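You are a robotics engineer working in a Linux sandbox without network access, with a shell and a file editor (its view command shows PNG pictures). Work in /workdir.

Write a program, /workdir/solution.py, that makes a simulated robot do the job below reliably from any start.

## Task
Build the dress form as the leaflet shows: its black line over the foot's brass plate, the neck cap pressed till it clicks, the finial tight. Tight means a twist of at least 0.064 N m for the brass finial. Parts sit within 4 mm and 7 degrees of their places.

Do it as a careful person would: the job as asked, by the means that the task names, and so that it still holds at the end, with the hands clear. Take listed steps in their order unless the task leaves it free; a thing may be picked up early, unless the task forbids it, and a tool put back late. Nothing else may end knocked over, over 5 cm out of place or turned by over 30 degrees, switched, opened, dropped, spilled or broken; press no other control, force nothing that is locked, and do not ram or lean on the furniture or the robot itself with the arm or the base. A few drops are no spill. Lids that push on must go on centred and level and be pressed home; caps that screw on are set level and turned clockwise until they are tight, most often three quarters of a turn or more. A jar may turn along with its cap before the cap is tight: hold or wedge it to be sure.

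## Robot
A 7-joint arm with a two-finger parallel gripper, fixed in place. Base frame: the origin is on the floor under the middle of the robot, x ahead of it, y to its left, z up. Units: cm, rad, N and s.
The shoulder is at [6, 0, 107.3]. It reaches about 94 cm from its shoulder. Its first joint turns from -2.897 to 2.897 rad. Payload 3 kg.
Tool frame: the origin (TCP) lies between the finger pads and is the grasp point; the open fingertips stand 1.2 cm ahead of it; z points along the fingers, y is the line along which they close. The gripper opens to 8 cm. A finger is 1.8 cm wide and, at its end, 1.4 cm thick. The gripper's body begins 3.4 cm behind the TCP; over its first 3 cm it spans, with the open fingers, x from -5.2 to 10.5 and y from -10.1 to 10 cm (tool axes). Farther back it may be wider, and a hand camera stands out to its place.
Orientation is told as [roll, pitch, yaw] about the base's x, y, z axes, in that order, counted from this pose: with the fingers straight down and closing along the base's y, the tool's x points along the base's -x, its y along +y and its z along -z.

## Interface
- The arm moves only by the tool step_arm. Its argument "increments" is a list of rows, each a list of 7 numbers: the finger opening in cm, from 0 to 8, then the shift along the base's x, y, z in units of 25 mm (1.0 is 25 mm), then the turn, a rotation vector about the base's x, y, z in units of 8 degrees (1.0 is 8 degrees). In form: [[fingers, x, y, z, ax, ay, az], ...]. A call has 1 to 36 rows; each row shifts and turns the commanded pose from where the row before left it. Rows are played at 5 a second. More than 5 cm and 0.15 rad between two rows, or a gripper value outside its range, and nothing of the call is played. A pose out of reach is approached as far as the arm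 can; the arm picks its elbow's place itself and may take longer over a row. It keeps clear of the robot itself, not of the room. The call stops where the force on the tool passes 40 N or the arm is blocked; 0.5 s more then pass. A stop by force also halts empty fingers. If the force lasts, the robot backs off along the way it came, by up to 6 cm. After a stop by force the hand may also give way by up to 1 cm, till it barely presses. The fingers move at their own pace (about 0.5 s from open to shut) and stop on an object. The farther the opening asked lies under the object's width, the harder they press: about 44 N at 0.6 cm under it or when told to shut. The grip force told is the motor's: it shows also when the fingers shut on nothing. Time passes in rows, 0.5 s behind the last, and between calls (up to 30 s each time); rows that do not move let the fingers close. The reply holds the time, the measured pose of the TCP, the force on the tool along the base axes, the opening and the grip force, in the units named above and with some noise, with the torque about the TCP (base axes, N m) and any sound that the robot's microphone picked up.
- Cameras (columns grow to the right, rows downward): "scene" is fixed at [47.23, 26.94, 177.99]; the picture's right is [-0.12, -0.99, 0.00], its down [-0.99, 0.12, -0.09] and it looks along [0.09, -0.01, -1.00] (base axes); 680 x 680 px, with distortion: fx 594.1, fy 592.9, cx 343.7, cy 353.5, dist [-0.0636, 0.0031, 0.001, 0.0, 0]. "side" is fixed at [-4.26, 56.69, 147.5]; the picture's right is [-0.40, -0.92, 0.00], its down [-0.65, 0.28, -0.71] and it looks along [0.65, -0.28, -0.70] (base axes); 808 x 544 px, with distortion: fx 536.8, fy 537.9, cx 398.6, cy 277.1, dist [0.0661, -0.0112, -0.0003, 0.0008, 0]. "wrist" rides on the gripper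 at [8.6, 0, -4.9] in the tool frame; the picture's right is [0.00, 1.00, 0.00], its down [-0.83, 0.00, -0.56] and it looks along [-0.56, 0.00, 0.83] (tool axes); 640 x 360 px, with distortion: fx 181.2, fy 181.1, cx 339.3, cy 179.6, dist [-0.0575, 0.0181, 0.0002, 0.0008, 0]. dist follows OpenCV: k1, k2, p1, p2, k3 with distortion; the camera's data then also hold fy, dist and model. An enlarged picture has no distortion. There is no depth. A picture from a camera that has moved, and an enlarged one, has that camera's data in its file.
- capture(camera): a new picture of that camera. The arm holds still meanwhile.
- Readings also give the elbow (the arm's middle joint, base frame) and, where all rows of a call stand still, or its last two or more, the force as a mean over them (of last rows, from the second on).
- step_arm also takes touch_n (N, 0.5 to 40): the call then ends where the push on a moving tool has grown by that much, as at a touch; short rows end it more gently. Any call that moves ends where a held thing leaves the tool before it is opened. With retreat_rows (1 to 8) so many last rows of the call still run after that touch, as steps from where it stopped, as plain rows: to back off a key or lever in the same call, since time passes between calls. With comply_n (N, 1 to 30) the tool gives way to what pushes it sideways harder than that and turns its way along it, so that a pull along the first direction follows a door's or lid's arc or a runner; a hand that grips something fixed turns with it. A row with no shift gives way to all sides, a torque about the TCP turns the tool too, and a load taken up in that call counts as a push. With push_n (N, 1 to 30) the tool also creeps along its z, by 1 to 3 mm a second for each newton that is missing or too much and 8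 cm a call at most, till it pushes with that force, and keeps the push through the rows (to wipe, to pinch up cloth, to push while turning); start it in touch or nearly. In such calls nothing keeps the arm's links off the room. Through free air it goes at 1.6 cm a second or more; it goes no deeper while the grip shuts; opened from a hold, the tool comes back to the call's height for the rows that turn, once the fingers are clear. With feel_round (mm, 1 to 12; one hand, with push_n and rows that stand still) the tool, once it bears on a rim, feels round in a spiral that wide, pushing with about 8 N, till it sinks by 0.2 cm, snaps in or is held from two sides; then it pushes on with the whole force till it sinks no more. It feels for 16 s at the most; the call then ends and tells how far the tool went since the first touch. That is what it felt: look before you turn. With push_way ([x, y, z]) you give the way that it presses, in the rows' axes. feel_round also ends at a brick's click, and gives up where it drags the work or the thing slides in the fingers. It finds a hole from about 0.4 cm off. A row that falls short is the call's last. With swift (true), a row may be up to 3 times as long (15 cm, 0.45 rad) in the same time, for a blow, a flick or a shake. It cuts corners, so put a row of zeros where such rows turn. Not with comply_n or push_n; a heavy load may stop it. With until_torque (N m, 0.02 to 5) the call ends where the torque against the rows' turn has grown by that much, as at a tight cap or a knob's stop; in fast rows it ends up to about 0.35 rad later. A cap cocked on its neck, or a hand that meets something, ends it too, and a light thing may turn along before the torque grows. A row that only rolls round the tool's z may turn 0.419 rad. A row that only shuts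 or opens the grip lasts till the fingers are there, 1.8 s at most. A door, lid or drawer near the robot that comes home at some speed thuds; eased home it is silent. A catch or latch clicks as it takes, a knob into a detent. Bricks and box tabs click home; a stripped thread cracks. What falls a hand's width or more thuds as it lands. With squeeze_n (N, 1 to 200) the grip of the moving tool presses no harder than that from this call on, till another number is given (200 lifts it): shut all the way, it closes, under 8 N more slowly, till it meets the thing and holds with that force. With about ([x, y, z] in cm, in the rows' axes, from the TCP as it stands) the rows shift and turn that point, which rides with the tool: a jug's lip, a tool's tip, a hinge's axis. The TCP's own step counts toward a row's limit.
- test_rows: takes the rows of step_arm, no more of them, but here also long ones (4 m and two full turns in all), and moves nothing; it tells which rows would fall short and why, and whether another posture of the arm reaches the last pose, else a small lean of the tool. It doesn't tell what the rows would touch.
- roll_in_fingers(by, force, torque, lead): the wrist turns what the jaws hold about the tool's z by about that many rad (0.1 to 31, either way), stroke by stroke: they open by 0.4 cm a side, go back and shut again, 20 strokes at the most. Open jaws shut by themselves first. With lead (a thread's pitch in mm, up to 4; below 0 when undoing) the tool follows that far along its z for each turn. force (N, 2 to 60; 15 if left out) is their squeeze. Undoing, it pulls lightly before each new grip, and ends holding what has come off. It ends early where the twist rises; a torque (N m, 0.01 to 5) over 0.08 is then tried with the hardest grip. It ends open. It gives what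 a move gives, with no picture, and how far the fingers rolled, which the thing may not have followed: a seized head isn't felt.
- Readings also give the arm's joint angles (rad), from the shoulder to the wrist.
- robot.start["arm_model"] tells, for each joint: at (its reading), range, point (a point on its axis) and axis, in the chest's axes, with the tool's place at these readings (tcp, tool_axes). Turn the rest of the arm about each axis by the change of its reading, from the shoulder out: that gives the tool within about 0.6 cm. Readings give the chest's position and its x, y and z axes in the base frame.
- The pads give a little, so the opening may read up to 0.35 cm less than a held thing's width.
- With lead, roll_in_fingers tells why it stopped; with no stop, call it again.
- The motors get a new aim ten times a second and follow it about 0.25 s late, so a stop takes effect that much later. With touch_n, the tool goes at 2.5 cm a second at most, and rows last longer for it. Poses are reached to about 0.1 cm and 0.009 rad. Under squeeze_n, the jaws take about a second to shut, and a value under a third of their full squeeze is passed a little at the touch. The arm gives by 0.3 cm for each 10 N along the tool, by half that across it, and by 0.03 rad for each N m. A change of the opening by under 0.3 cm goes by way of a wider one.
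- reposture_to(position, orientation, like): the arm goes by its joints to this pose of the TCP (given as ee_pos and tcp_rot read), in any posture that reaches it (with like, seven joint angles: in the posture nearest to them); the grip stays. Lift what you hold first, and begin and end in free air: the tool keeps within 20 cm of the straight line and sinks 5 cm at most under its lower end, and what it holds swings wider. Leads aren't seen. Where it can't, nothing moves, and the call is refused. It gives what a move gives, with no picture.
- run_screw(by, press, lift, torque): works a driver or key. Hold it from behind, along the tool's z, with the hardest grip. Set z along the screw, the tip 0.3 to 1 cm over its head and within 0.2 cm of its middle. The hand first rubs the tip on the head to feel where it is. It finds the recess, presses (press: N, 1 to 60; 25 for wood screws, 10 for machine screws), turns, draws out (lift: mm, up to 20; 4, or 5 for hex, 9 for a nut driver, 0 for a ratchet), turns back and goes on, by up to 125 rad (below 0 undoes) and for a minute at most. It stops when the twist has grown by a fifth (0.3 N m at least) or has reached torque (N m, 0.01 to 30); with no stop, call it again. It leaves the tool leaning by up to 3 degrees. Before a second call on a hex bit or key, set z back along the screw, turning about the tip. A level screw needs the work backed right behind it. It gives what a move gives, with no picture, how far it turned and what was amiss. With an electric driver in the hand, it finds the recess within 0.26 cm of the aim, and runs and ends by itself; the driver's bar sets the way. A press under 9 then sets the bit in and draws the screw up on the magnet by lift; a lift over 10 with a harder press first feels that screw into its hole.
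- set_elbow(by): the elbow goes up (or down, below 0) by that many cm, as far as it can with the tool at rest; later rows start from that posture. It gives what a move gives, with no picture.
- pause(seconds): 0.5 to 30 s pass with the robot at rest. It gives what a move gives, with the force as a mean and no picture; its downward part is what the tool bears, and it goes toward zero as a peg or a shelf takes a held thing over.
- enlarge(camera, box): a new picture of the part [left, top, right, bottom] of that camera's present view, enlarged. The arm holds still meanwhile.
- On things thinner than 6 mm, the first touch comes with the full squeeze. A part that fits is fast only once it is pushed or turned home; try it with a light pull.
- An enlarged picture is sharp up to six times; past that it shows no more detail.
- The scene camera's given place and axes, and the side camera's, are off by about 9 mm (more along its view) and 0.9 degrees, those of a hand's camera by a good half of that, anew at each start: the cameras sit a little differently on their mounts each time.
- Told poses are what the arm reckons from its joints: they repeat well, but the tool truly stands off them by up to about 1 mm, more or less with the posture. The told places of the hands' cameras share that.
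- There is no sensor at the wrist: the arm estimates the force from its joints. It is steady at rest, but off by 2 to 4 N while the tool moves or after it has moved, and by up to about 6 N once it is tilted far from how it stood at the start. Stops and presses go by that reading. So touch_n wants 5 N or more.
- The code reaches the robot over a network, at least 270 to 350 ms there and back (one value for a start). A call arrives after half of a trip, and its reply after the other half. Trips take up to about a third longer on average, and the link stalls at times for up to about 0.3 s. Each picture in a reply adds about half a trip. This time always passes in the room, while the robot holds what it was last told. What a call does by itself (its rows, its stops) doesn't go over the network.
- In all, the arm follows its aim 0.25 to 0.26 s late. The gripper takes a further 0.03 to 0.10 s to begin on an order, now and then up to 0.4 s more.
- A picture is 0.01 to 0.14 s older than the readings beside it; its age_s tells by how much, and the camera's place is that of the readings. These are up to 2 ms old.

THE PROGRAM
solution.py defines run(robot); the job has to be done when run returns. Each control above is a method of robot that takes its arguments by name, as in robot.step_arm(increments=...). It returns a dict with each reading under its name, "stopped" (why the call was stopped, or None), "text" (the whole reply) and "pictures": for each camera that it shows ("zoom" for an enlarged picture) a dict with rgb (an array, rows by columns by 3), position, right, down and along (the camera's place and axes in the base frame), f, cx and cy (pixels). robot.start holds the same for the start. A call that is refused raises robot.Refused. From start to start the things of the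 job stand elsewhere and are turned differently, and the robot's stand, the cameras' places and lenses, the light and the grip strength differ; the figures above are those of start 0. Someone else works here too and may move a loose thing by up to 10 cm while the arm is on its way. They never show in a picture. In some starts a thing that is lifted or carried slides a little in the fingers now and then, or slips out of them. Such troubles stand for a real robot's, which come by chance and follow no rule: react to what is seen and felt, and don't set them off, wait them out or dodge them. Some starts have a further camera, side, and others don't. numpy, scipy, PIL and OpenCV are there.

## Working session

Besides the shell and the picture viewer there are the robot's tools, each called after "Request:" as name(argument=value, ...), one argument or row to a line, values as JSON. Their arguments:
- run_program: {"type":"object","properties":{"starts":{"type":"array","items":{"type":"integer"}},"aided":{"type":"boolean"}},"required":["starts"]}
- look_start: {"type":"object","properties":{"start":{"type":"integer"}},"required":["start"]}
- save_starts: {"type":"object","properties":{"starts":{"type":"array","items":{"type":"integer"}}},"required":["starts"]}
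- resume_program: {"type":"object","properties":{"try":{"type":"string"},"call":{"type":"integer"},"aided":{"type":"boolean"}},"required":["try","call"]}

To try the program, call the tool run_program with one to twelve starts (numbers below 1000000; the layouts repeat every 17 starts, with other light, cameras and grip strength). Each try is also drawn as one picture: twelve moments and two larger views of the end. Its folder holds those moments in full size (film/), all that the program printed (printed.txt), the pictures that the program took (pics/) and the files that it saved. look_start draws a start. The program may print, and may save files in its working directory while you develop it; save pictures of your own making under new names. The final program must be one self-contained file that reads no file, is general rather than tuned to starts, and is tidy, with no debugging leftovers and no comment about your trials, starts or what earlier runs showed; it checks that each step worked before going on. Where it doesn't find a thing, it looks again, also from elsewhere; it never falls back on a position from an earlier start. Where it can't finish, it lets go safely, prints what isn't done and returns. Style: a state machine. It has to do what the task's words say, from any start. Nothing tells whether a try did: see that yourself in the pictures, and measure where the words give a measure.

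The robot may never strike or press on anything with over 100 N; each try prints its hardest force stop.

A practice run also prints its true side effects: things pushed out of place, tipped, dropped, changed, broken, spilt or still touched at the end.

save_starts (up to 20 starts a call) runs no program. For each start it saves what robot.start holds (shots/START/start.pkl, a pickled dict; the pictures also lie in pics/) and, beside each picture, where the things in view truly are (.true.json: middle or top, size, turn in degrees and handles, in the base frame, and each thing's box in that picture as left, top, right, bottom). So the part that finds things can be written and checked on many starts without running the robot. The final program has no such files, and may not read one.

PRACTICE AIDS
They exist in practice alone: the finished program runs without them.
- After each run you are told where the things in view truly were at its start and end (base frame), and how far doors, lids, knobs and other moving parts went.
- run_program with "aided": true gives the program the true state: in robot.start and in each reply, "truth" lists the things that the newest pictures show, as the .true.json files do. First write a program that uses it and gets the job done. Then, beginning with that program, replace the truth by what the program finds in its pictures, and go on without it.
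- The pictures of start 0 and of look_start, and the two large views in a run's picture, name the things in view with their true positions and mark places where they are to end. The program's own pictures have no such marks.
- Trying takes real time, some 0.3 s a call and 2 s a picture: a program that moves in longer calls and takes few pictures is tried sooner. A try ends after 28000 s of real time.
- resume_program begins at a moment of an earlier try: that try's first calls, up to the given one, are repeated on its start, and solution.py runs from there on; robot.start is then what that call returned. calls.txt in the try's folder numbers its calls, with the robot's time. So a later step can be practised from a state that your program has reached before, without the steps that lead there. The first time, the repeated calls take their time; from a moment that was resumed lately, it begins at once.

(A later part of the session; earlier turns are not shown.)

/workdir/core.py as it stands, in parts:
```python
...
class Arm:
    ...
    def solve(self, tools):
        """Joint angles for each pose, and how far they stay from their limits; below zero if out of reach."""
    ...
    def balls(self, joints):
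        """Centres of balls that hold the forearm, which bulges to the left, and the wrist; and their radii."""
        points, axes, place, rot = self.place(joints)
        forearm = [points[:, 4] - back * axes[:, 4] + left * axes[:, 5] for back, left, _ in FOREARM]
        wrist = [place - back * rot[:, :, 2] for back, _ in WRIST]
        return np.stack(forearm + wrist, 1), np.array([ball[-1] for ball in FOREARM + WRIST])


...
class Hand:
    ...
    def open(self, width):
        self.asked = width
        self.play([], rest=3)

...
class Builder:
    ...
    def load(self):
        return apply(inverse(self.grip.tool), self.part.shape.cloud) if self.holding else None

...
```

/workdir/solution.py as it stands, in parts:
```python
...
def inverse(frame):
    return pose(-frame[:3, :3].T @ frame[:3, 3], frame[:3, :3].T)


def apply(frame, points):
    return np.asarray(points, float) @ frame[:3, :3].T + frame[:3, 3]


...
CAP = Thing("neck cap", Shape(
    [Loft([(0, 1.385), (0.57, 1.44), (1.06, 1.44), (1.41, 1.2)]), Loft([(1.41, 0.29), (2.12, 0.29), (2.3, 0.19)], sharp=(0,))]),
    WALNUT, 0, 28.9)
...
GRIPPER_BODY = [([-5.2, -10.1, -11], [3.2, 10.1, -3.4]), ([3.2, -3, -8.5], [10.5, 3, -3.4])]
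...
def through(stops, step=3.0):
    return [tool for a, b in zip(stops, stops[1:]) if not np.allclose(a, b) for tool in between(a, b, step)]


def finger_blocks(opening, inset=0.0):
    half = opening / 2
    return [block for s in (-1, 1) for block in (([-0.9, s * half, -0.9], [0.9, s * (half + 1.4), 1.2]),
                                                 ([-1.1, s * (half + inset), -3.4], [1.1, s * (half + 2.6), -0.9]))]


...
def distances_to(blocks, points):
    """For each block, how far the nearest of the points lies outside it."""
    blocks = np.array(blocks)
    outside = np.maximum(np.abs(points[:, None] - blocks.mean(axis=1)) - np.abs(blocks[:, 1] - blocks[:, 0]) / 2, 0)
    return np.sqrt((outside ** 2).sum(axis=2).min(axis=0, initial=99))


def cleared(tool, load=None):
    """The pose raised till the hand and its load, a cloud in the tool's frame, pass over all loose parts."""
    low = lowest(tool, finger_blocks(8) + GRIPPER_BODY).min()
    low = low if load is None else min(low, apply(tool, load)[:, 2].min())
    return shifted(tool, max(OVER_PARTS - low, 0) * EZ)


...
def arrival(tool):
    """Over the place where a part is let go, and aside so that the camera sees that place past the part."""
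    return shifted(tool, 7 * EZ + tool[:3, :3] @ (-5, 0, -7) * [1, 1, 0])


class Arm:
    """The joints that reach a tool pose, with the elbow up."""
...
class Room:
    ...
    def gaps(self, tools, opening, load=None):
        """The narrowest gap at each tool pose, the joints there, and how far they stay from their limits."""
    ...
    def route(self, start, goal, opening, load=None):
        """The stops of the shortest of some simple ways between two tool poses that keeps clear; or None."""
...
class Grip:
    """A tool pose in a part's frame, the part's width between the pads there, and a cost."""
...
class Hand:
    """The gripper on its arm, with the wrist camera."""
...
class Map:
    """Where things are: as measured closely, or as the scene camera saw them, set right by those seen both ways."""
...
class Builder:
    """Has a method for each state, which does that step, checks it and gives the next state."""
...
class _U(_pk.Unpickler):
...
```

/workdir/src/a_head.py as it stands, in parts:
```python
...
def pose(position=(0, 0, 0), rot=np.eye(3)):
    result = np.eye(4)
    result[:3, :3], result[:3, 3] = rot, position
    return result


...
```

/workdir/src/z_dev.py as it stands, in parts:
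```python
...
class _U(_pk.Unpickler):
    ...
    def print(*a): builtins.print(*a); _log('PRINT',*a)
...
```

```bash
cd /workdir && grep -n "== .*shoulder" runs/020_start145/log.txt | head -3; awk '/== .*SEAT neck cap/{f=1} f' runs/020_start145/log.txt | head -120 | cut -c1-210
```

```text
200:== #308 t=625 real 934 INSPECT shoulder section  j3 -0.18 dq 0.19 
205:== #315 t=639 real 951 PLAN shoulder section  j3 0.07 dq 0.06 
206:== #315 t=639 real 951 GRASP shoulder section  j3 0.07 dq 0.06 grip pitch 0 cost 0.1
== #359 t=730 real 1072 SEAT neck cap  j3 0.06 dq 0.06 
   in_hand 0.91 shift [-0.01 -0.    0.  ] turn [0.06 0.37 0.15] err [-0.1   0.03 -0.13] yaw 0.0 tilt 0.4/1
   fit seat shoulder section [0.76] moved [ 0.05  0.04 -0.  ] -0.2 err [-0.03  0.08 -0.1 ] yaw -0.3 tilt 0.1/0
     #367 step_arm {'touch_n': 6} [50.69, 26.97, 104.55] F [-1.5, -1.1, 0.4] open 2.81 stopped in row 13: the force on the tool changed by as much as was asked; the commanded pose now lies on the row's line, as
   creep from [-0.   -0.    1.51] to [0.04 0.01 0.44] turn [0.   0.05 0.03]
== #369 t=745 real 1099 INSPECT neck cap  j3 0.07 dq 0.07 
   recognise neck cap 0.89 [0.89] moved [ 0.07  0.02 -0.02] err [-0.06  0.05 -0.16] yaw 0.0 tilt 0.9/0 cpu 0.1
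   recognise neck cap 0.86 [0.87 0.84] moved [-0.01 -0.    0.05] err [-0.08  0.02 -0.11] yaw 0.0 tilt 0.6/0 cpu 0.3
== #374 t=753 real 1109 PRESS neck cap  j3 0.10 dq 0.11 
     #381 step_arm {'touch_n': 6} [50.73, 26.97, 105.65] F [-1.4, -0.6, 0.9] open 1.11 heard: snap | stopped in row 9: the force on the tool changed by as much as was asked; the commanded pose now lies on the r
   creep from [0.04 0.03 1.17] to [0.   0.05 0.71] turn [ 0.11 -0.03  0.34]
     #382 step_arm {'push_n': 24} [50.79, 27.0, 105.58] F [-1.1, -1.2, 23.7] open 1.11 
== #384 t=773 real 1134 INSPECT neck cap  j3 -0.07 dq 0.07 
   recognise neck cap 0.90 [0.9] moved [ 0.03  0.04 -0.06] err [-0.05  0.09 -0.17] yaw 0.0 tilt 1.0/0 cpu 0.2
   recognise neck cap 0.88 [0.92 0.83] moved [-0.01 -0.05  0.1 ] err [-0.07  0.02 -0.06] yaw 0.0 tilt 0.5/0 cpu 0.2
== #388 t=779 real 1142 CHOOSE neck cap  j3 -0.23 dq 0.23 
== #388 t=779 real 1142 INSPECT finial  j3 -0.23 dq 0.23 
   recognise finial 0.84 [0.84] moved [ 0.1  -0.03  0.  ] err [-0.04  0.08 -0.16] yaw 0.0 tilt 0.8/0 cpu 0.1
   recognise finial 0.84 [0.85 0.82] moved [ 0.05  0.03 -0.05] err [ 0.01  0.1  -0.21] yaw 0.0 tilt 0.6/0 cpu 0.2
== #395 t=796 real 1165 PLAN finial  j3 -0.07 dq 0.01 
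== #395 t=796 real 1169 GRASP finial  j3 -0.07 dq 0.01 grip pitch 36 cost 2.4
   fit grasp finial [0.9] moved [-0.08  0.05  0.03] 0.0 err [-0.07  0.15 -0.19] yaw 0.0 tilt 0.4/0
     #401 step_arm {'touch_n': 6} [72.9, 7.6, 76.69] F [1.7, -0.9, 1.2] open 4.48 
   creep from [-1.53  0.87  2.45] to [ 0.08  0.03 -0.01] turn [-0.18 -0.    0.46]
     #402 step_arm {'squeeze_n': 40} [72.89, 7.57, 76.68] F [1.7, 0.1, 2.0] open 2.19 
== #403 t=818 real 1192 CARRY finial  j3 0.10 dq 0.20 
   in_hand 0.85 shift [ 0.15 -0.05 -0.04] turn [-0.06  0.9  -0.27] err [-0.01  0.06 -0.07] yaw 0.0 tilt 0.4/0
== #407 t=828 real 1209 SEAT finial  j3 0.07 dq 0.07 
   in_hand 0.89 shift [-0.   -0.    0.01] turn [0.09 0.16 0.39] err [-0.03 -0.05 -0.16] yaw 0.0 tilt 0.0/0
   fit seat neck cap [0.15] moved [ 0.01 -0.05  0.  ] 0.0 err [ 0.83 -5.03  0.34] yaw 0.0 tilt 0.5/12
== #409 t=828 real 1214 REFIND finial  j3 0.07 dq 0.07 
   recognise neck cap 0.34 [0.34] moved [-5.55 -0.28 -0.  ] err [-4.76 -5.25  0.33] yaw 0.0 tilt 2.4/12 cpu 0.3
   recognise neck cap 0.76 [0.81 0.71] moved [-0.8   4.81 -0.36] err [ 0.01  0.08 -0.05] yaw 0.0 tilt 13.1/12 cpu 0.3
== #414 t=839 real 1234 CARRY finial  j3 -0.00 dq 0.01 
   in_hand 0.89 shift [ 0.01 -0.   -0.01] turn [ 0.01 -0.24  0.03] err [ 0.02 -0.   -0.16] yaw 0.0 tilt 65.1/65
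== #417 t=846 real 1246 SEAT finial  j3 0.06 dq 0.07 
   in_hand 0.88 shift [0. 0. 0.] turn [0.02 0.2  0.1 ] err [-0.03 -0.03 -0.06] yaw 0.0 tilt 0.1/0
   fit seat neck cap [0.91] moved [-0.05 -0.   -0.  ] 0.0 err [-0.04  0.08 -0.05] yaw 0.0 tilt 13.1/12
     #425 step_arm {'touch_n': 6} [49.8, 32.11, 106.69] F [0.2, -1.7, 2.2] open 2.19 stopped in row 7: the force on the tool changed by as much as was asked; the commanded pose now lies on the row's line, as fa
   creep from [0.04 0.02 1.13] to [-0.   -0.01  0.7 ] turn [-0.03 -0.04  0.39]
     #426 step_arm {'push_n': 10} [49.81, 32.26, 106.6] F [1.2, -1.0, 9.4] open 2.19 
== #428 t=863 real 1283 INSPECT finial  j3 0.07 dq 0.07 
   recognise finial 0.82 [0.82] moved [-0.07  0.28 -0.22] err [-0.07  0.02 -0.2 ] yaw 0.0 tilt 12.9/12 cpu 0.1
   recognise finial 0.85 [0.86 0.84] moved [ 0.   -0.05  0.05] err [-0.07 -0.02 -0.15] yaw 0.0 tilt 12.9/12 cpu 0.3
== #432 t=869 real 1291 PLAN finial  j3 -0.04 dq 0.05 
== #432 t=869 real 1293 GRASP finial  j3 -0.04 dq 0.05 grip pitch -0 cost 0.2
   fit grasp finial [0.91] moved [ 0.01  0.09 -0.03] 0.0 err [-0.07  0.06 -0.17] yaw 0.0 tilt 12.5/12
     #436 step_arm {'touch_n': 6} [49.74, 32.88, 106.22] F [-0.2, -2.4, 1.1] open 4.48 
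   creep from [-0.12  0.65  2.91] to [0.01 0.02 0.01] turn [-0.03  0.02  0.27]
     #437 step_arm {'squeeze_n': 40} [49.74, 32.9, 106.24] F [0.0, -2.8, 2.2] open 2.16 
== #438 t=885 real 1313 CARRY finial  j3 0.08 dq 0.09 
   in_hand 0.89 shift [ 0.04 -0.05  0.1 ] turn [-0.32  0.48  0.02] err [-0.1   0.06 -0.19] yaw 0.0 tilt 12.3/13
== #441 t=894 real 1328 SEAT finial  j3 0.02 dq 0.02 
   in_hand 0.84 shift [ 0.01  0.   -0.  ] turn [0.01 0.08 0.  ] err [-0.08 -0.01 -0.21] yaw 0.0 tilt 0.1/1
   fit seat neck cap [0.12] moved [-0.03  0.05 -0.01] 0.0 err [-3.77 -3.27 -6.46] yaw 0.0 tilt 13.1/1
== #443 t=894 real 1332 REFIND finial  j3 0.02 dq 0.02 
   recognise neck cap 0.55 [0.55] moved [ 8.73 -4.16  0.07] err [ 12.24  -0.31 -21.6 ] yaw 0.0 tilt 17.6/30 cpu 0.2
   recognise neck cap 0.20 [0.22 0.19] moved [ 0.55 -1.11 -0.11] err [  0.52  -2.19 -10.51] yaw 0.0 tilt 17.4/30 cpu 0.2
== #448 t=903 real 1348 CARRY finial staging j3 -0.55 dq 0.56 
   in_hand 0.85 shift [-0.01 -0.    0.  ] turn [ 0.11 -0.01 -0.01] err [-0.06  0.07 -0.16] yaw 0.0 tilt 29.9/30
== #449 t=903 real 1351 CARRY finial staging j3 -0.55 dq 0.56 
   in_hand 0.86 shift [ 0. -0. -0.] turn [ 0.14  0.08 -0.02] err [-0.06  0.07 -0.16] yaw 0.0 tilt 29.8/30
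== #450 t=903 real 1353 CARRY finial staging j3 -0.55 dq 0.56 
   in_hand 0.85 shift [ 0. -0. -0.] turn [ 0.07 -0.05 -0.  ] err [-0.06  0.06 -0.16] yaw 0.0 tilt 29.8/30
== #451 t=903 real 1355 CARRY finial staging j3 -0.55 dq 0.56 
   in_hand 0.86 shift [-0.01 -0.    0.  ] turn [ 0.02 -0.   -0.  ] err [-0.06  0.06 -0.16] yaw 0.0 tilt 29.8/30
== #452 t=903 real 1356 CARRY finial staging j3 -0.55 dq 0.56 
   in_hand 0.85 shift [ 0.01  0.   -0.  ] turn [-0.03 -0.04  0.  ] err [-0.06  0.06 -0.16] yaw 0.0 tilt 29.9/30
== #453 t=903 real 1358 CARRY finial staging j3 -0.55 dq 0.56 
   in_hand 0.86 shift [-0. -0.  0.] turn [ 0.05  0.19 -0.01] err [-0.06  0.07 -0.16] yaw 0.0 tilt 29.7/30
== #454 t=903 real 1360 CARRY finial staging j3 -0.55 dq 0.56 
   in_hand 0.85 shift [ 0.01 -0.   -0.  ] turn [-0.05 -0.16  0.  ] err [-0.06  0.06 -0.16] yaw 0.0 tilt 29.9/30
== #455 t=903 real 1361 CARRY finial staging j3 -0.55 dq 0.56 
   in_hand 0.86 shift [-0. -0.  0.] turn [ 0.04 -0.05 -0.  ] err [-0.06  0.06 -0.16] yaw 0.0 tilt 29.9/30
== #456 t=903 real 1363 CARRY finial staging j3 -0.55 dq 0.56 
   in_hand 0.84 shift [-0.  0.  0.] turn [0.   0.03 0.  ] err [-0.06  0.06 -0.16] yaw 0.0 tilt 29.9/30
== #457 t=903 real 1365 CARRY finial staging j3 -0.55 dq 0.56 
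   in_hand 0.86 shift [-0.01  0.    0.  ] turn [ 0.03  0.12 -0.  ] err [-0.06  0.06 -0.16] yaw 0.0 tilt 29.8/30
== #458 t=903 real 1367 CARRY finial staging j3 -0.55 dq 0.56 
   in_hand 0.85 shift [ 0. -0. -0.] turn [-0.01 -0.07  0.  ] err [-0.06  0.07 -0.16] yaw 0.0 tilt 29.8/30
== #459 t=903 real 1369 CARRY finial staging j3 -0.55 dq 0.56 
   in_hand 0.85 shift [-0.  0.  0.] turn [ 0.06  0.21 -0.  ] err [-0.06  0.06 -0.16] yaw 0.0 tilt 29.6/30
== #460 t=903 real 1371 CARRY finial staging j3 -0.55 dq 0.56 
== #460 t=903 real 1371 GIVE_UP finial staging j3 -0.55 dq 0.56 
PRINT Not done: the neck cap, the finial, the black line over the brass plate
     #461 step_arm {'touch_n': 6} [58.35, 27.57, 112.05] F [-0.2, 0.6, -2.0] open 2.16 
     #462 step_arm {'touch_n': 6} [58.37, 27.55, 107.73] F [-1.6, -2.1, -0.2] open 2.16 
     #463 step_arm {'touch_n': 6} [58.38, 27.54, 103.37] F [0.2, -2.5, -2.3] open 2.16 
     #464 step_arm {'touch_n': 6} [58.37, 27.51, 99.08] F [0.7, 1.1, -1.5] open 2.16 
     #465 step_arm {'touch_n': 6} [58.37, 27.53, 94.71] F [-1.6, -0.8, -0.5] open 2.16 
     #466 step_arm {'touch_n': 6} [58.31, 27.54, 94.39] F [-2.4, -1.8, 0.8] open 2.16 stopped in row 6: the force on the tool changed by as much as was asked; the commanded pose now lies on the row's line, as f
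   creep from [ 0.    0.   42.33] to [-0.04  0.01 20.39] turn [-0.11  0.3   0.12]
     #467 step_arm {} [58.31, 27.53, 94.4] F [-1.9, -0.4, 0.2] open 4.48 heard: thud
== #468 t=957 real 1435 FINISH finial staging j3 -0.52 dq 0.54 
TRUE yaws [('foot', 0), ('post', 0), ('oval', -1), ('hip ', -1), ('wais', -1), ('bust', -1), ('shou', -154)]
```

```bash
cd /workdir && awk '/== .*INSPECT neck cap/{f=1} f' runs/020_start150/log.txt | head -14 | cut -c1-200; echo ......; awk '/== .*INSPECT shoulder/{f=1} f' runs/020_start136/log.txt | head -30 | cut -c1-260; echo; grep -B3 -A3 "fell short" runs/020_start145/log.txt | cut -c1-260
```

```text
== #271 t=545 real 886 INSPECT neck cap  j3 -0.12 dq 0.11 
   recognise neck cap 0.91 [0.91] moved [ 0.04 -0.08  0.35] err [0.06 0.   0.02] yaw 0.0 tilt 1.2/0 cpu 0.2
   recognise neck cap 0.89 [0.91 0.88] moved [-0.03  0.05  0.08] err [0.03 0.07 0.1 ] yaw 0.0 tilt 0.9/0 cpu 0.2
== #276 t=557 real 898 PLAN neck cap  j3 0.09 dq 0.24 
== #276 t=557 real 901 CHOOSE neck cap  j3 0.09 dq 0.24 
== #276 t=557 real 901 INSPECT neck cap  j3 0.09 dq 0.24 
   recognise neck cap 0.94 [0.94] moved [ 0.04 -0.01 -0.03] err [0.06 0.06 0.08] yaw 0.0 tilt 0.8/0 cpu 0.1
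   recognise neck cap 0.90 [0.89 0.92] moved [-0.06  0.01  0.02] err [0.01 0.06 0.1 ] yaw 0.0 tilt 1.1/0 cpu 0.2
== #280 t=565 real 911 PLAN neck cap  j3 -0.04 dq 0.02 
== #280 t=565 real 913 CHOOSE neck cap  j3 -0.04 dq 0.02 
== #280 t=565 real 913 INSPECT neck cap  j3 -0.04 dq 0.02 
   recognise neck cap 0.93 [0.93] moved [ 0.06 -0.07 -0.1 ] err [ 0.07 -0.01 -0.  ] yaw 0.0 tilt 1.0/0 cpu 0.1
   recognise neck cap 0.88 [0.9  0.85] moved [-0.03  0.07  0.09] err [0.03 0.07 0.09] yaw 0.0 tilt 1.1/0 cpu 0.2
== #284 t=574 real 924 PLAN neck cap  j3 0.08 dq 0.22 
......
== #246 t=492 real 819 INSPECT shoulder section  j3 0.13 dq 0.13 
   recognise shoulder section 0.38 [0.38] moved [-2.93 -1.98  2.57] err [ 37.76 -28.89  -2.14] yaw -98.7 tilt 112.7/8 cpu 2.0
   recognise shoulder section 0.34 [0.35 0.34] moved [-3.41 -2.38  3.74] err [ 37.93 -30.15  -1.23] yaw -137.9 tilt 117.8/8 cpu 2.1
PRINT shoulder section, inspect: it is not where it was thought to be
== #251 t=511 real 840 RECOVER shoulder section  j3 0.03 dq 0.01 
== #253 t=517 real 844 CHOOSE shoulder section  j3 0.04 dq 0.02 
== #253 t=517 real 844 SEEK shoulder section  j3 0.04 dq 0.02 
PRINT shoulder section, seek: the arm fell short
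== #261 t=539 real 865 RECOVER shoulder section  j3 -0.57 dq 0.78 
PRINT shoulder section, recover: the arm fell short
== #265 t=544 real 869 RECOVER shoulder section  j3 -0.56 dq 0.81 
PRINT shoulder section, recover: the arm fell short
== #269 t=549 real 875 RECOVER shoulder section  j3 -0.56 dq 0.81 
PRINT shoulder section, recover: the arm fell short
== #273 t=554 real 880 RECOVER shoulder section  j3 -0.56 dq 0.81 
PRINT shoulder section, recover: the arm fell short
== #277 t=558 real 883 RECOVER shoulder section  j3 -0.56 dq 0.81 
PRINT shoulder section, recover: the arm fell short
== #281 t=563 real 888 RECOVER shoulder section  j3 -0.56 dq 0.81 
PRINT shoulder section, recover: the arm fell short
== #285 t=567 real 893 RECOVER shoulder section  j3 -0.56 dq 0.81 
PRINT shoulder section, recover: the arm fell short
== #289 t=572 real 897 RECOVER shoulder section  j3 -0.56 dq 0.81 
PRINT shoulder section, recover: the arm fell short
== #293 t=577 real 901 RECOVER shoulder section  j3 -0.56 dq 0.81 
PRINT shoulder section, recover: the arm fell short
== #297 t=581 real 905 RECOVER shoulder section  j3 -0.56 dq 0.81 
PRINT shoulder section, recover: the arm fell short
== #301 t=586 real 909 RECOVER shoulder section  j3 -0.56 dq 0.81 
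PRINT shoulder section, recover: the arm fell short

   located finial [76.04 -3.93 74.36] tilt 1 err [-0.31 -0.74 -0.55] yaw 0.0 tilt 1.3/0
== #13 t=7 real 126 SEEK foot  j3 -0.00 dq 0.00 
== #23 t=43 real 156 SEEK foot  j3 0.35 dq 0.35 
PRINT foot, seek: the arm fell short
== #28 t=60 real 169 RECOVER foot  j3 -0.49 dq 0.68 
== #30 t=63 real 171 CHOOSE foot  j3 -0.52 dq 0.78 
== #30 t=63 real 172 CALIBRATE foot  j3 -0.52 dq 0.78 
--
   located pin cushion [46.03 54.96 74.58] tilt 2 err [ 0.12 -0.07 -0.21] yaw 0.0 tilt 1.9/0
== #104 t=212 real 383 SEEK pin cushion  j3 -0.18 dq 0.25 
== #115 t=239 real 408 SEEK pin cushion  j3 0.02 dq 0.02 
PRINT pin cushion, seek: the arm fell short
== #120 t=255 real 419 RECOVER pin cushion  j3 -0.56 dq 0.78 
== #122 t=258 real 421 CHOOSE pin cushion  j3 -0.53 dq 0.79 
== #122 t=258 real 421 INSPECT pin cushion  j3 -0.53 dq 0.79 
```

```bash
cd /workdir && head -30 runs/020_start145/log.txt | cut -c1-200; grep located runs/020_start136/log.txt | cut -c1-200; python - <<'EOF'
import pickle,numpy as np
np.set_printoptions(precision=2,suppress=True,linewidth=200)
for r,lo,hi in (('020_start145',402,409),('020_start145',23,30),('020_start136',253,264)):
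    print(r)
    for c,p,rot,q,el,t in pickle.load(open('runs/%s/dev.pkl'%r,'rb'))[2]:
        if lo<=c<=hi: print(c,np.array(p),np.array(rot),np.array(q),[l for l in t.split('\n') if not l.startswith(('clock','ee_pos','tcp_rot','contact','wrist_t','opening','gripper','joint','elbow','chest','mean','truth'))])
EOF
```

```text
== #1 t=0 real 0 START foot  j3 0.00 dq 2.54 
== #2 t=2 real 1 SEEK foot  j3 -0.03 dq 0.04 
   located foot [50.37 26.4  74.49] tilt 1 err [-0.44 -0.31  0.47] yaw 1.2 tilt 0.7/0
   located pin cushion [53.11 50.73 74.59] tilt 3 err [ 0.07 -0.2  -0.19] yaw 0.0 tilt 3.4/0
   located post in its holder [43.11 45.22 74.74] tilt 0 err [-0.08 -0.06 -0.18] yaw -1.1 tilt 0.3/0
   located oval plate [33.83 51.04 74.92] tilt 1 err [-0.08 -0.08  0.17] yaw -0.3 tilt 1.1/0
   located hip section [87.   11.65 74.78] tilt 0 err [-0.33 -0.67 -0.06] yaw -0.6 tilt 0.5/0
   located waist section [29.68 64.31 74.76] tilt 10 err [0.06 0.05 0.07] yaw 0.9 tilt 10.4/10
   located bust section [65.62 21.36 74.82] tilt 1 err [-0.27 -0.48 -0.01] yaw -0.9 tilt 0.7/0
   located shoulder section [18.74 50.41 74.78] tilt 0 err [-0.14  0.19 -0.03] yaw 0.2 tilt 0.3/0
   located neck cap [64.39 -2.04 74.55] tilt 30 err [-0.48 -0.48 -0.15] yaw 0.0 tilt 30.2/32
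   located finial [76.04 -3.93 74.36] tilt 1 err [-0.31 -0.74 -0.55] yaw 0.0 tilt 1.3/0
== #13 t=7 real 126 SEEK foot  j3 -0.00 dq 0.00 
== #23 t=43 real 156 SEEK foot  j3 0.35 dq 0.35 
PRINT foot, seek: the arm fell short
== #28 t=60 real 169 RECOVER foot  j3 -0.49 dq 0.68 
== #30 t=63 real 171 CHOOSE foot  j3 -0.52 dq 0.78 
== #30 t=63 real 172 CALIBRATE foot  j3 -0.52 dq 0.78 
   recognise foot 0.89 [0.89] moved [ 0.04 -0.24 -0.43] err [-0.39 -0.53  0.04] yaw 0.7 tilt 0.5/0 cpu 0.4
   calib [-0.11  0.11  0.12] [-0.12  0.34  0.18] [0.88 0.81] err [-0.25 -0.17 -0.02] yaw 0.3 tilt 0.0/0
   calib [-0.12  0.08  0.32] [-0.28  0.44  0.24] [0.83 0.75 0.68] err [-0.16 -0.01 -0.03] yaw -6.3 tilt 0.0/0
   calib [-0.19 -0.02  0.34] [-0.41  0.48  0.23] [0.84 0.76 0.71 0.71] err [-0.1  -0.01 -0.07] yaw -2.3 tilt 0.1/0
   calib [-0.22 -0.03  0.36] [-0.44  0.53  0.21] [0.82 0.74 0.71 0.69 0.77] err [-0.09  0.01 -0.08] yaw -3.3 tilt 0.1/0
   calib [-0.23 -0.02  0.34] [-0.43  0.55  0.2 ] [0.86 0.76 0.76 0.75 0.79 0.84] err [-0.09  0.01 -0.08] yaw -0.3 tilt 0.1/0
   calib [-0.24 -0.    0.34] [-0.4   0.56  0.25] [0.87 0.75 0.76 0.75 0.8  0.85 0.76] err [-0.1   0.02 -0.08] yaw 0.1 tilt 0.1/0
== #50 t=108 real 227 CHOOSE foot  j3 -0.24 dq 0.23 
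== #50 t=108 real 227 INSPECT finial staging j3 -0.24 dq 0.23 
   recognise finial 0.86 [0.86] moved [0.05 0.47 0.36] err [ 0.06  0.05 -0.19] yaw 0.0 tilt 0.9/0 cpu 0.1
   recognise finial 0.85 [0.89 0.81] moved [-0.05 -0.02  0.05] err [ 0.    0.05 -0.14] yaw 0.0 tilt 0.7/0 cpu 0.3
== #56 t=125 real 245 PLAN finial staging j3 0.03 dq 0.02 
   located foot [57.85 37.15 74.05] tilt 0 err [-2.15  0.55  0.03] yaw 1.5 tilt 0.2/0
   located pin cushion [51.56 53.16 74.54] tilt 1 err [-2.14  0.64 -0.25] yaw 0.0 tilt 0.9/0
   located post in its holder [44.87 49.58 74.52] tilt 0 err [-2.11  0.68 -0.4 ] yaw 0.6 tilt 0.4/0
   located oval plate [36.8  61.79 74.46] tilt 1 err [-2.2   0.58 -0.29] yaw -0.5 tilt 0.7/0
   located hip section [80.08  9.49 74.44] tilt 0 err [-1.86  0.91 -0.4 ] yaw 0.4 tilt 0.4/0
   located waist section [25.31 42.06 74.36] tilt 0 err [-2.02  0.21  0.33] yaw 0.2 tilt 0.4/0
   located bust section [69.07 25.78 74.6 ] tilt 0 err [-2.04  0.71 -0.23] yaw 0.8 tilt 0.5/0
   located shoulder section
   located neck cap [56.05 10.85 74.31] tilt 1 err [-1.94  0.64  0.36] yaw 0.0 tilt 0.7/0
   located finial [88.87 22.49 74.35] tilt 1 err [-1.99  0.99 -0.56] yaw 0.0 tilt 0.7/0
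   located shoulder section
   located shoulder section [90.07 39.25 74.44] tilt 11 err [ 39.62 -29.22  -0.13] yaw -78.1 tilt 11.5/8
020_start145
402 [72.89  7.57 76.68] [0.   0.62 2.62] [ 0.02  0.78  0.09  1.8  -1.54  0.39 -1.13] []
403 [72.87  7.56 79.1 ] [0.   0.62 2.62] [ 0.    0.73  0.1   1.84 -1.49  0.39 -1.19] []
405 [ 62.2   17.96 105.65] [-0.02  0.49  2.1 ] [ 0.06  0.13  0.39  2.   -0.62  1.05 -1.33] []
406 [ 62.2   17.96 105.6 ] [-0.02  0.49  2.1 ] [ 0.33  0.12  0.11  2.01 -0.59  1.03 -1.36] []
407 [ 53.36  34.58 113.33] [-0.    0.61  1.23] [ 0.7   0.49  0.07  1.21 -0.32  1.99 -0.51] []
020_start145
24 [ 14.04  42.2  119.04] [0.07 0.06 1.39] [ 0.61 -0.47  0.6   2.13  0.31  1.49 -0.27] []
25 [ 14.05  42.16 119.02] [0.07 0.06 1.38] [ 1.31 -0.38  0.03  2.15  0.08  1.43 -0.05] []
26 [ -9.89  32.24 119.01] [0.01 0.   2.03] [ 2.7  -0.74 -0.49  2.35 -0.31  1.48  0.32] ["out of reach, approached as far as the arm can: row 12 (row 12: the arm would meet the robot's body; short by 1.1 cm and 0.035 rad)"]
27 [ -9.87  32.26 119.01] [0.01 0.   2.03] [ 2.7  -0.74 -0.49  2.35 -0.31  1.48  0.32] ["out of reach, approached as far as the arm can: row 1 (row 1: the arm would meet the robot's body; short by 1.1 cm and 0.035 rad)"]
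28 [ -9.87  32.25 119.01] [0.01 0.   2.03] [ 2.7  -0.74 -0.49  2.35 -0.31  1.48  0.32] ["out of reach, approached as far as the arm can: row 1 (row 1: the arm would meet the robot's body; short by 1.1 cm and 0.035 rad)"]
29 [ -9.87  32.25 119.01] [0.01 0.   2.03] [ 2.7  -0.74 -0.49  2.35 -0.31  1.48  0.32] []
30 [ -9.81  32.26 123.48] [0.01 0.   2.03] [ 2.8  -0.75 -0.52  2.22 -0.34  1.6   0.36] []
020_start136
253 [85.57 30.41 95.53] [ 0.01 -0.52  1.05] [ 0.29  0.98  0.04  0.98  0.44  0.84 -0.98] []
254 [ 54.39  46.86 105.18] [-0.1  -0.39  1.32] [ 0.65  0.23  0.11  1.95  0.17  0.58 -0.67] []
255 [ 19.49  52.12 110.86] [-0.12 -0.19  1.63] [ 1.02 -0.17  0.3   2.22 -0.01  0.86 -0.29] []
256 [ 19.47  52.1  110.82] [-0.12 -0.19  1.63] [ 1.35 -0.17 -0.02  2.22 -0.08  0.87 -0.24] []
257 [ -5.82  38.64 116.7 ] [-0.05 -0.04  1.96] [ 1.61 -0.54  0.23  2.35  0.07  1.27 -0.17] []
258 [ -5.81  38.62 116.73] [-0.05 -0.04  1.96] [ 1.84 -0.52  0.04  2.35 -0.03  1.26 -0.07] []
259 [-10.22  32.48 118.39] [-0.02 -0.01  2.06] [ 2.82 -0.78 -0.56  2.36 -0.41  1.49  0.38] ["out of reach, approached as far as the arm can: row 5 (row 5: the arm would meet the robot's body; short by 0.7 cm and 0.017 rad)"]
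260 [-10.22  32.5  118.39] [-0.02 -0.01  2.06] [ 2.82 -0.78 -0.57  2.35 -0.41  1.49  0.38] ["out of reach, approached as far as the arm can: row 1 (row 1: the arm would meet the robot's body; short by 1.2 cm and 0.017 rad)"]
261 [-10.22  32.5  118.39] [-0.02 -0.01  2.06] [ 2.82 -0.78 -0.57  2.35 -0.41  1.49  0.38] ["out of reach, approached as far as the arm can: row 1 (row 1: the arm would meet the robot's body; short by 1.2 cm and 0.017 rad)"]
262 [-10.21  32.5  118.39] [-0.02 -0.01  2.06] [ 2.82 -0.78 -0.57  2.35 -0.41  1.49  0.38] []
263 [-10.25  32.39 121.46] [-0.01 -0.01  2.06] [ 2.85 -0.78 -0.56  2.28 -0.4   1.56  0.39] ["out of reach, approached as far as the arm can: row 4 (row 4: the arm would meet the robot's body; short by 1.1 cm and 0.0 rad)"]
264 [-10.25  32.4  121.45] [-0.01 -0.01  2.06] [ 2.85 -0.78 -0.56  2.28 -0.4   1.56  0.39] ["out of reach, approached as far as the arm can: row 1 (row 1: the arm would meet the robot's body; short by 1.4 cm and 0.0 rad)"]
```

View /workdir/runs/020_start145/film.png

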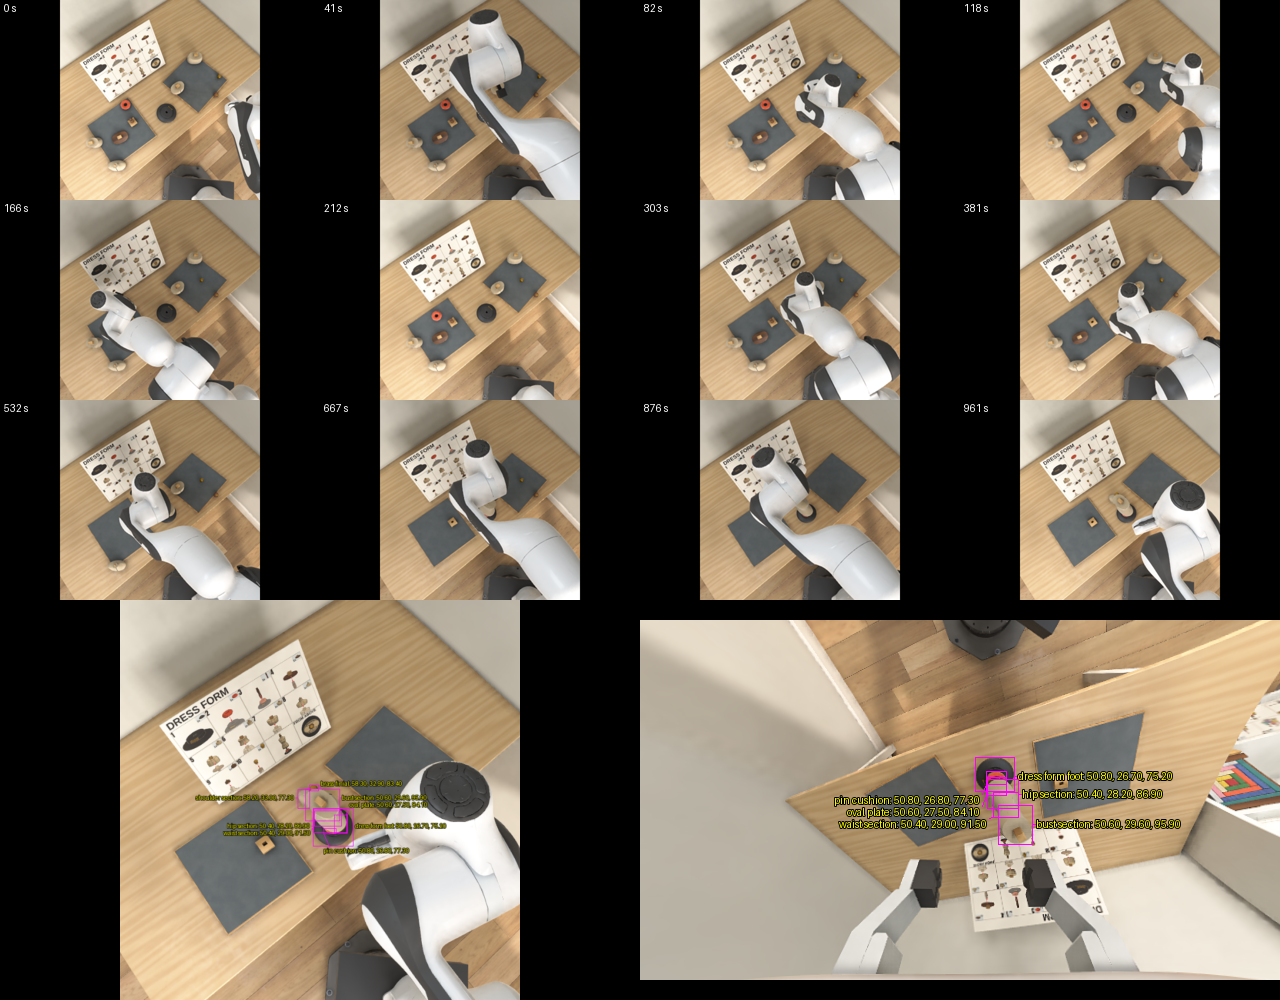

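```bash
cd /workdir && cat > rep.py <<'EOF'
from solution import *
import solution as S, pickle, io, types
def restore(run,call):
    V,st,qs=pickle.load(open('runs/%s/dev.pkl'%run,'rb'))
    name,d,h,a,m,g=S._U(io.BytesIO(st[call])).load()
    b=Builder.__new__(Builder); vars(b).update(d); b.hand=Hand.__new__(Hand); vars(b.hand).update(h); b.hand.arm=Arm.__new__(Arm); vars(b.hand.arm).update(a); b.map=Map(); vars(b.map).update(m)
    b.grip=g and Grip(g['tool'],g['width'],g['cost']); return b,name,qs
EOF
python - <<'EOF'
from rep import *
b,name,qs=restore('020_start145',403); b2,_,_=restore('020_start145',407)
print(name,b.built and [t.name for t in b.built], b.map[CAP][:3,3])
room=b.room(); load=b.load(); goal=arrival(b2.goal@b2.grip.tool)
way=room.route(cleared(b.hand.tool,load),cleared(goal,load),2.2,load)
print([w[:3,3] for w in way])
tools=through([b.hand.tool]+way); gaps,j,sp=room.gaps(tools,2.2,load)
cap=apply(b.map[CAP],CAP.shape.cloud)
for t,g in zip(tools,gaps):
    loc=apply(inverse(t),cap); i=np.argmin(np.linalg.norm(loc-[4,0,-6],axis=1))
    print(t[:3,3],'%.2f'%g,distances_to(finger_blocks(2.2)+GRIPPER_BODY,loc),'cap top in tool',apply(inverse(t),apply(b.map[CAP],(0,0,2.3))))
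for c,p,rot,q,el,t in qs:
    if 386<=c<=402: print(c,np.array(p),np.array(rot),np.array(q))
EOF
```

```text
CARRY ['foot', 'pin cushion', 'post', 'oval plate', 'hip section', 'waist section', 'bust section', 'shoulder section', 'neck cap'] [ 50.72  26.92 102.99]
[array([72.87,  7.56, 84.99]), array([ 64.92,   6.66, 101.  ]), array([ 53.44,  34.67, 113.24])]
[72.87  7.56 82.04] 0.27 [9.95 9.95 9.95 9.95 9.95 9.95] cap top in tool [ -9.97  -5.9  -35.67]
[72.87  7.56 84.99] 0.27 [9.95 9.95 9.95 9.95 9.95 9.95] cap top in tool [-11.68  -5.9  -33.28]
[71.55  7.41 87.66] 0.63 [9.95 9.95 9.95 9.95 9.95 9.95] cap top in tool [-12.35  -6.69 -30.48]
[70.22  7.26 90.32] 0.99 [9.95 9.95 9.95 9.95 9.95 9.95] cap top in tool [-13.02  -7.47 -27.68]
[68.9   7.11 92.99] 1.00 [9.95 9.95 9.95 9.95 9.95 9.95] cap top in tool [-13.7   -8.26 -24.88]
[67.57  6.96 95.66] 1.00 [9.95 9.95 9.95 9.95 9.95 9.95] cap top in tool [-14.37  -9.04 -22.08]
[66.25  6.81 98.33] 1.00 [9.95 9.95 9.95 9.95 9.95 9.95] cap top in tool [-15.04  -9.83 -19.28]
[ 64.92   6.66 101.  ] 1.00 [9.95 9.95 9.95 9.95 9.95 9.95] cap top in tool [-15.72 -10.61 -16.49]
[ 64.64   8.56 101.77] 1.00 [9.95 9.95 9.95 9.95 9.95 9.95] cap top in tool [-16.28  -7.34 -15.  ]
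[ 64.3   10.45 102.53] 1.00 [9.95 9.95 9.95 9.95 9.95 9.95] cap top in tool [-16.33  -4.21 -13.4 ]
[ 63.9   12.33 103.3 ] 1.00 [9.95 9.95 9.95 9.95 9.95 9.95] cap top in tool [-15.89  -1.31 -11.7 ]
[ 63.44  14.19 104.06] 1.00 [9.95 9.95 9.95 9.95 9.24 9.95] cap top in tool [-15.02   1.3   -9.92]
[ 62.91  16.03 104.83] 1.00 [9.95 9.95 9.95 9.95 8.01 9.95] cap top in tool [-13.79   3.55  -8.08]
[ 62.33  17.86 105.59] 1.00 [9.95 9.95 9.95 9.95 6.42 9.95] cap top in tool [-12.25   5.4   -6.2 ]
[ 61.69  19.66 106.36] 1.00 [9.95 9.95 9.95 9.21 4.65 9.95] cap top in tool [-10.49   6.81  -4.28]
[ 60.99  21.44 107.12] 1.00 [9.95 9.95 8.53 7.77 3.43 9.95] cap top in tool [-8.58  7.75 -2.36]
[ 60.24  23.2  107.89] 1.00 [9.94 9.95 7.24 6.54 3.29 9.95] cap top in tool [-6.63  8.21 -0.44]
[ 59.43  24.93 108.65] 1.00 [9.02 9.49 6.06 5.95 4.91 9.95] cap top in tool [-4.7   8.2   1.45]
[ 58.56  26.64 109.42] 1.00 [8.4  9.34 5.49 5.99 6.74 9.95] cap top in tool [-2.88  7.73  3.29]
[ 57.64  28.31 110.18] 1.00 [8.16 9.46 5.57 6.71 8.52 9.95] cap top in tool [-1.24  6.83  5.07]
[ 56.67  29.95 110.95] 1.00 [8.22 9.88 6.28 7.89 9.95 9.95] cap top in tool [0.13 5.55 6.77]
[ 55.65  31.56 111.71] 1.00 [8.58 9.95 7.33 9.31 9.95 9.95] cap top in tool [1.19 3.94 8.37]
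[ 54.57  33.13 112.48] 1.00 [9.19 9.95 8.75 9.95 9.95 9.95] cap top in tool [1.87 2.06 9.86]
[ 53.44  34.67 113.24] 1.00 [9.95 9.95 9.95 9.95 9.95 9.95] cap top in tool [ 2.13 -0.03 11.23]
387 [ 53.11  25.6  114.71] [-0.   -0.26  2.62] [ 0.65  0.02 -0.23  1.84  0.22  1.45 -2.25]
389 [61.79 13.19 98.53] [-0.16 -0.23  1.1 ] [ 0.53  0.09 -0.3   2.29  0.21  0.5  -1.02]
390 [61.78 13.17 98.58] [-0.16 -0.23  1.1 ] [ 0.23  0.08 -0.    2.29  0.15  0.5  -0.99]
391 [65.01  5.45 89.85] [ 0.   -0.52  0.26] [-0.04  0.33  0.23  2.33  0.72 -0.04 -0.82]
393 [68.08 10.29 85.55] [ 0.   -0.53 -0.52] [ 1.13  0.78 -0.85  2.13  0.67  0.17  0.4 ]
394 [68.11 10.3  85.57] [ 0.   -0.52 -0.53] [ 0.21  0.48 -0.07  2.08 -1.07  0.33  1.67]
396 [69.73  9.35 84.91] [-0.54  0.21  1.38] [ 0.06  0.53  0.08  2.01 -1.28  0.39 -0.16]
397 [70.68  8.9  84.57] [0.01 0.61 2.62] [ 0.01  0.56  0.13  1.98 -1.38  0.42 -1.27]
398 [70.7   8.81 80.38] [-0.    0.62  2.61] [ 0.04  0.65  0.09  1.93 -1.49  0.4  -1.14]
400 [71.29  8.44 79.15] [0.01 0.62 2.62] [ 0.02  0.69  0.1   1.89 -1.52  0.41 -1.13]
401 [72.9   7.6  76.69] [0.01 0.62 2.63] [ 0.02  0.78  0.09  1.8  -1.54  0.39 -1.13]
402 [72.89  7.57 76.68] [0.   0.62 2.62] [ 0.02  0.78  0.09  1.8  -1.54  0.39 -1.13]
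```

```bash
cd /workdir && python - <<'EOF'
from rep import *
b,name,qs=restore('020_start145',388)
form=cKDTree(np.concatenate([apply(b.map[t],t.shape.cloud) for t in b.built]))
Q={c:(np.array(p),np.array(rot),np.array(q),t) for c,p,rot,q,el,t in qs}
cs=[c for c in sorted(Q) if 383<=c<=407]
for a,c in zip(cs,cs[1:]):
    J=np.linspace(Q[a][2],Q[c][2],12); cen,r=b.hand.arm.balls(J); d=form.query(cen)[0]-r
    pts,ax,place,rot=b.hand.arm.place(J)
    body=[distances_to(finger_blocks(8)+GRIPPER_BODY,apply(inverse(pose(p,R)),form.data)).min() for p,R in zip(place,rot)]
    print(a,c,'end gap %.1f'%d[-1].min(),'min gap in joint line %.1f ball %d'%(d.min(),d.min(0).argmin()),'hand %.1f'%min(body),'excursion %.1f'%np.linalg.norm(place-np.linspace(place[0],place[-1],12),axis=1).max(), 'solve',b.hand.arm.solve([pose(place[-1],rot[-1])])[0][0], Q[c][2])
print(Q[393][3]); print(Q[394][3])
EOF
```

```text
383 384 end gap 12.4 min gap in joint line 11.2 ball 9 hand 4.7 excursion 0.0 solve [ 0.54 -0.1   0.    2.1   0.    1.15 -0.78] [ 0.61 -0.1  -0.07  2.1  -0.01  1.15 -0.78]
384 385 end gap 16.7 min gap in joint line 12.4 ball 9 hand 5.7 excursion 0.1 solve [ 0.44 -0.28  0.    2.23  0.23  1.03 -0.97] [ 0.59 -0.28 -0.14  2.23  0.19  1.02 -0.93]
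385 387 end gap 16.7 min gap in joint line 16.6 ball 9 hand 9.3 excursion 0.2 solve [ 0.42  0.02  0.    1.84  0.21  1.45 -2.24] [ 0.65  0.02 -0.23  1.84  0.22  1.45 -2.25]
387 389 end gap 7.4 min gap in joint line 7.4 ball 0 hand 3.0 excursion 2.2 solve [ 0.22  0.08  0.    2.29  0.16  0.5  -0.98] [ 0.53  0.09 -0.3   2.29  0.21  0.5  -1.02]
389 390 end gap 7.6 min gap in joint line 7.4 ball 0 hand 4.5 excursion 0.1 solve [ 0.22  0.08  0.    2.3   0.15  0.5  -0.99] [ 0.23  0.08 -0.    2.29  0.15  0.5  -0.99]
390 391 end gap 4.1 min gap in joint line 4.0 ball 0 hand 4.5 excursion 1.8 solve [ 0.07  0.32  0.13  2.31  0.89 -0.01 -0.96] [-0.04  0.33  0.23  2.33  0.72 -0.04 -0.82]
391 393 end gap -6.9 min gap in joint line -6.9 ball 0 hand 7.3 excursion 7.0 solve [ 0.2   0.48 -0.05  2.08 -1.1   0.33  1.68] [ 1.13  0.78 -0.85  2.13  0.67  0.17  0.4 ]
393 394 end gap 4.3 min gap in joint line -6.9 ball 0 hand 5.8 excursion 5.2 solve [ 0.2   0.48 -0.05  2.08 -1.08  0.34  1.67] [ 0.21  0.48 -0.07  2.08 -1.07  0.33  1.67]
394 396 end gap 4.4 min gap in joint line 4.3 ball 11 hand 7.3 excursion 0.1 solve [ 0.19  0.53 -0.06  2.02 -1.21  0.34 -0.19] [ 0.06  0.53  0.08  2.01 -1.28  0.39 -0.16]
396 397 end gap 4.4 min gap in joint line 4.4 ball 11 hand 7.6 excursion 0.0 solve [ 0.19  0.56 -0.07  1.98 -1.28  0.34 -1.3 ] [ 0.01  0.56  0.13  1.98 -1.38  0.42 -1.27]
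397 398 end gap 3.3 min gap in joint line 3.3 ball 11 hand 9.9 excursion 0.1 solve [ 0.2   0.65 -0.09  1.93 -1.41  0.32 -1.16] [ 0.04  0.65  0.09  1.93 -1.49  0.4  -1.14]
398 400 end gap 3.5 min gap in joint line 3.3 ball 11 hand 9.9 excursion 0.0 solve [ 0.19  0.69 -0.09  1.89 -1.42  0.32 -1.15] [ 0.02  0.69  0.1   1.89 -1.52  0.41 -1.13]
400 401 end gap 4.4 min gap in joint line 3.5 ball 11 hand 9.9 excursion 0.0 solve [ 0.19  0.78 -0.11  1.81 -1.43  0.29 -1.15] [ 0.02  0.78  0.09  1.8  -1.54  0.39 -1.13]
401 402 end gap 4.6 min gap in joint line 4.4 ball 11 hand 9.9 excursion 0.0 solve [ 0.19  0.78 -0.11  1.81 -1.43  0.28 -1.15] [ 0.02  0.78  0.09  1.8  -1.54  0.39 -1.13]
402 403 end gap 5.3 min gap in joint line 4.6 ball 11 hand 9.9 excursion 0.0 solve [ 0.18  0.72 -0.1   1.85 -1.38  0.3  -1.21] [ 0.    0.73  0.1   1.84 -1.49  0.39 -1.19]
403 405 end gap 7.8 min gap in joint line 2.2 ball 0 hand 6.2 excursion 4.7 solve [ 0.44  0.12 -0.01  2.01 -0.57  1.03 -1.37] [ 0.06  0.13  0.39  2.   -0.62  1.05 -1.33]
405 406 end gap 7.8 min gap in joint line 7.7 ball 9 hand 6.2 excursion 0.1 solve [ 0.44  0.12 -0.01  2.01 -0.57  1.03 -1.37] [ 0.33  0.12  0.11  2.01 -0.59  1.03 -1.36]
406 407 end gap 18.2 min gap in joint line 7.8 ball 9 hand 3.1 excursion 2.6 solve [ 0.74  0.49 -0.    1.21 -0.29  1.98 -0.53] [ 0.7   0.49  0.07  1.21 -0.32  1.99 -0.51]
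clock: 792.7
ee_pos: [68.08, 10.29, 85.55]
tcp_rot: [0.002, -0.527, -0.522]
contact_force: [1.9, -1.1, 1.0]
wrist_torque: [0.14, 0.11, -0.25]
opening: 7.99
gripper_force: 0.0
joint angles: [1.127, 0.778, -0.853, 2.133, 0.668, 0.175, 0.401]
elbow: [22.79, 20.9, 126.02]
joints allow a turn about the tool's z of: [1.92, -5.236]
chest position: [-0.01, 0.0, 107.31]
chest axes: [[1.0, 0.0001, 0.0], [-0.0001, 1.0, 0.0], [0.0, 0.0, 1.0]]
clock: 796.1
ee_pos: [68.11, 10.3, 85.57]
tcp_rot: [0.0, -0.524, -0.525]
contact_force: [0.9, -0.1, 0.1]
wrist_torque: [0.15, 0.15, -0.18]
opening: 7.99
gripper_force: 0.1
joint angles: [0.211, 0.483, -0.066, 2.077, -1.073, 0.333, 1.67]
elbow: [27.6, 4.12, 131.4]
chest position: [-0.01, 0.0, 107.31]
chest axes: [[1.0, 0.0, 0.0], [0.0, 1.0, 0.0], [0.0, 0.0, 1.0]]
```

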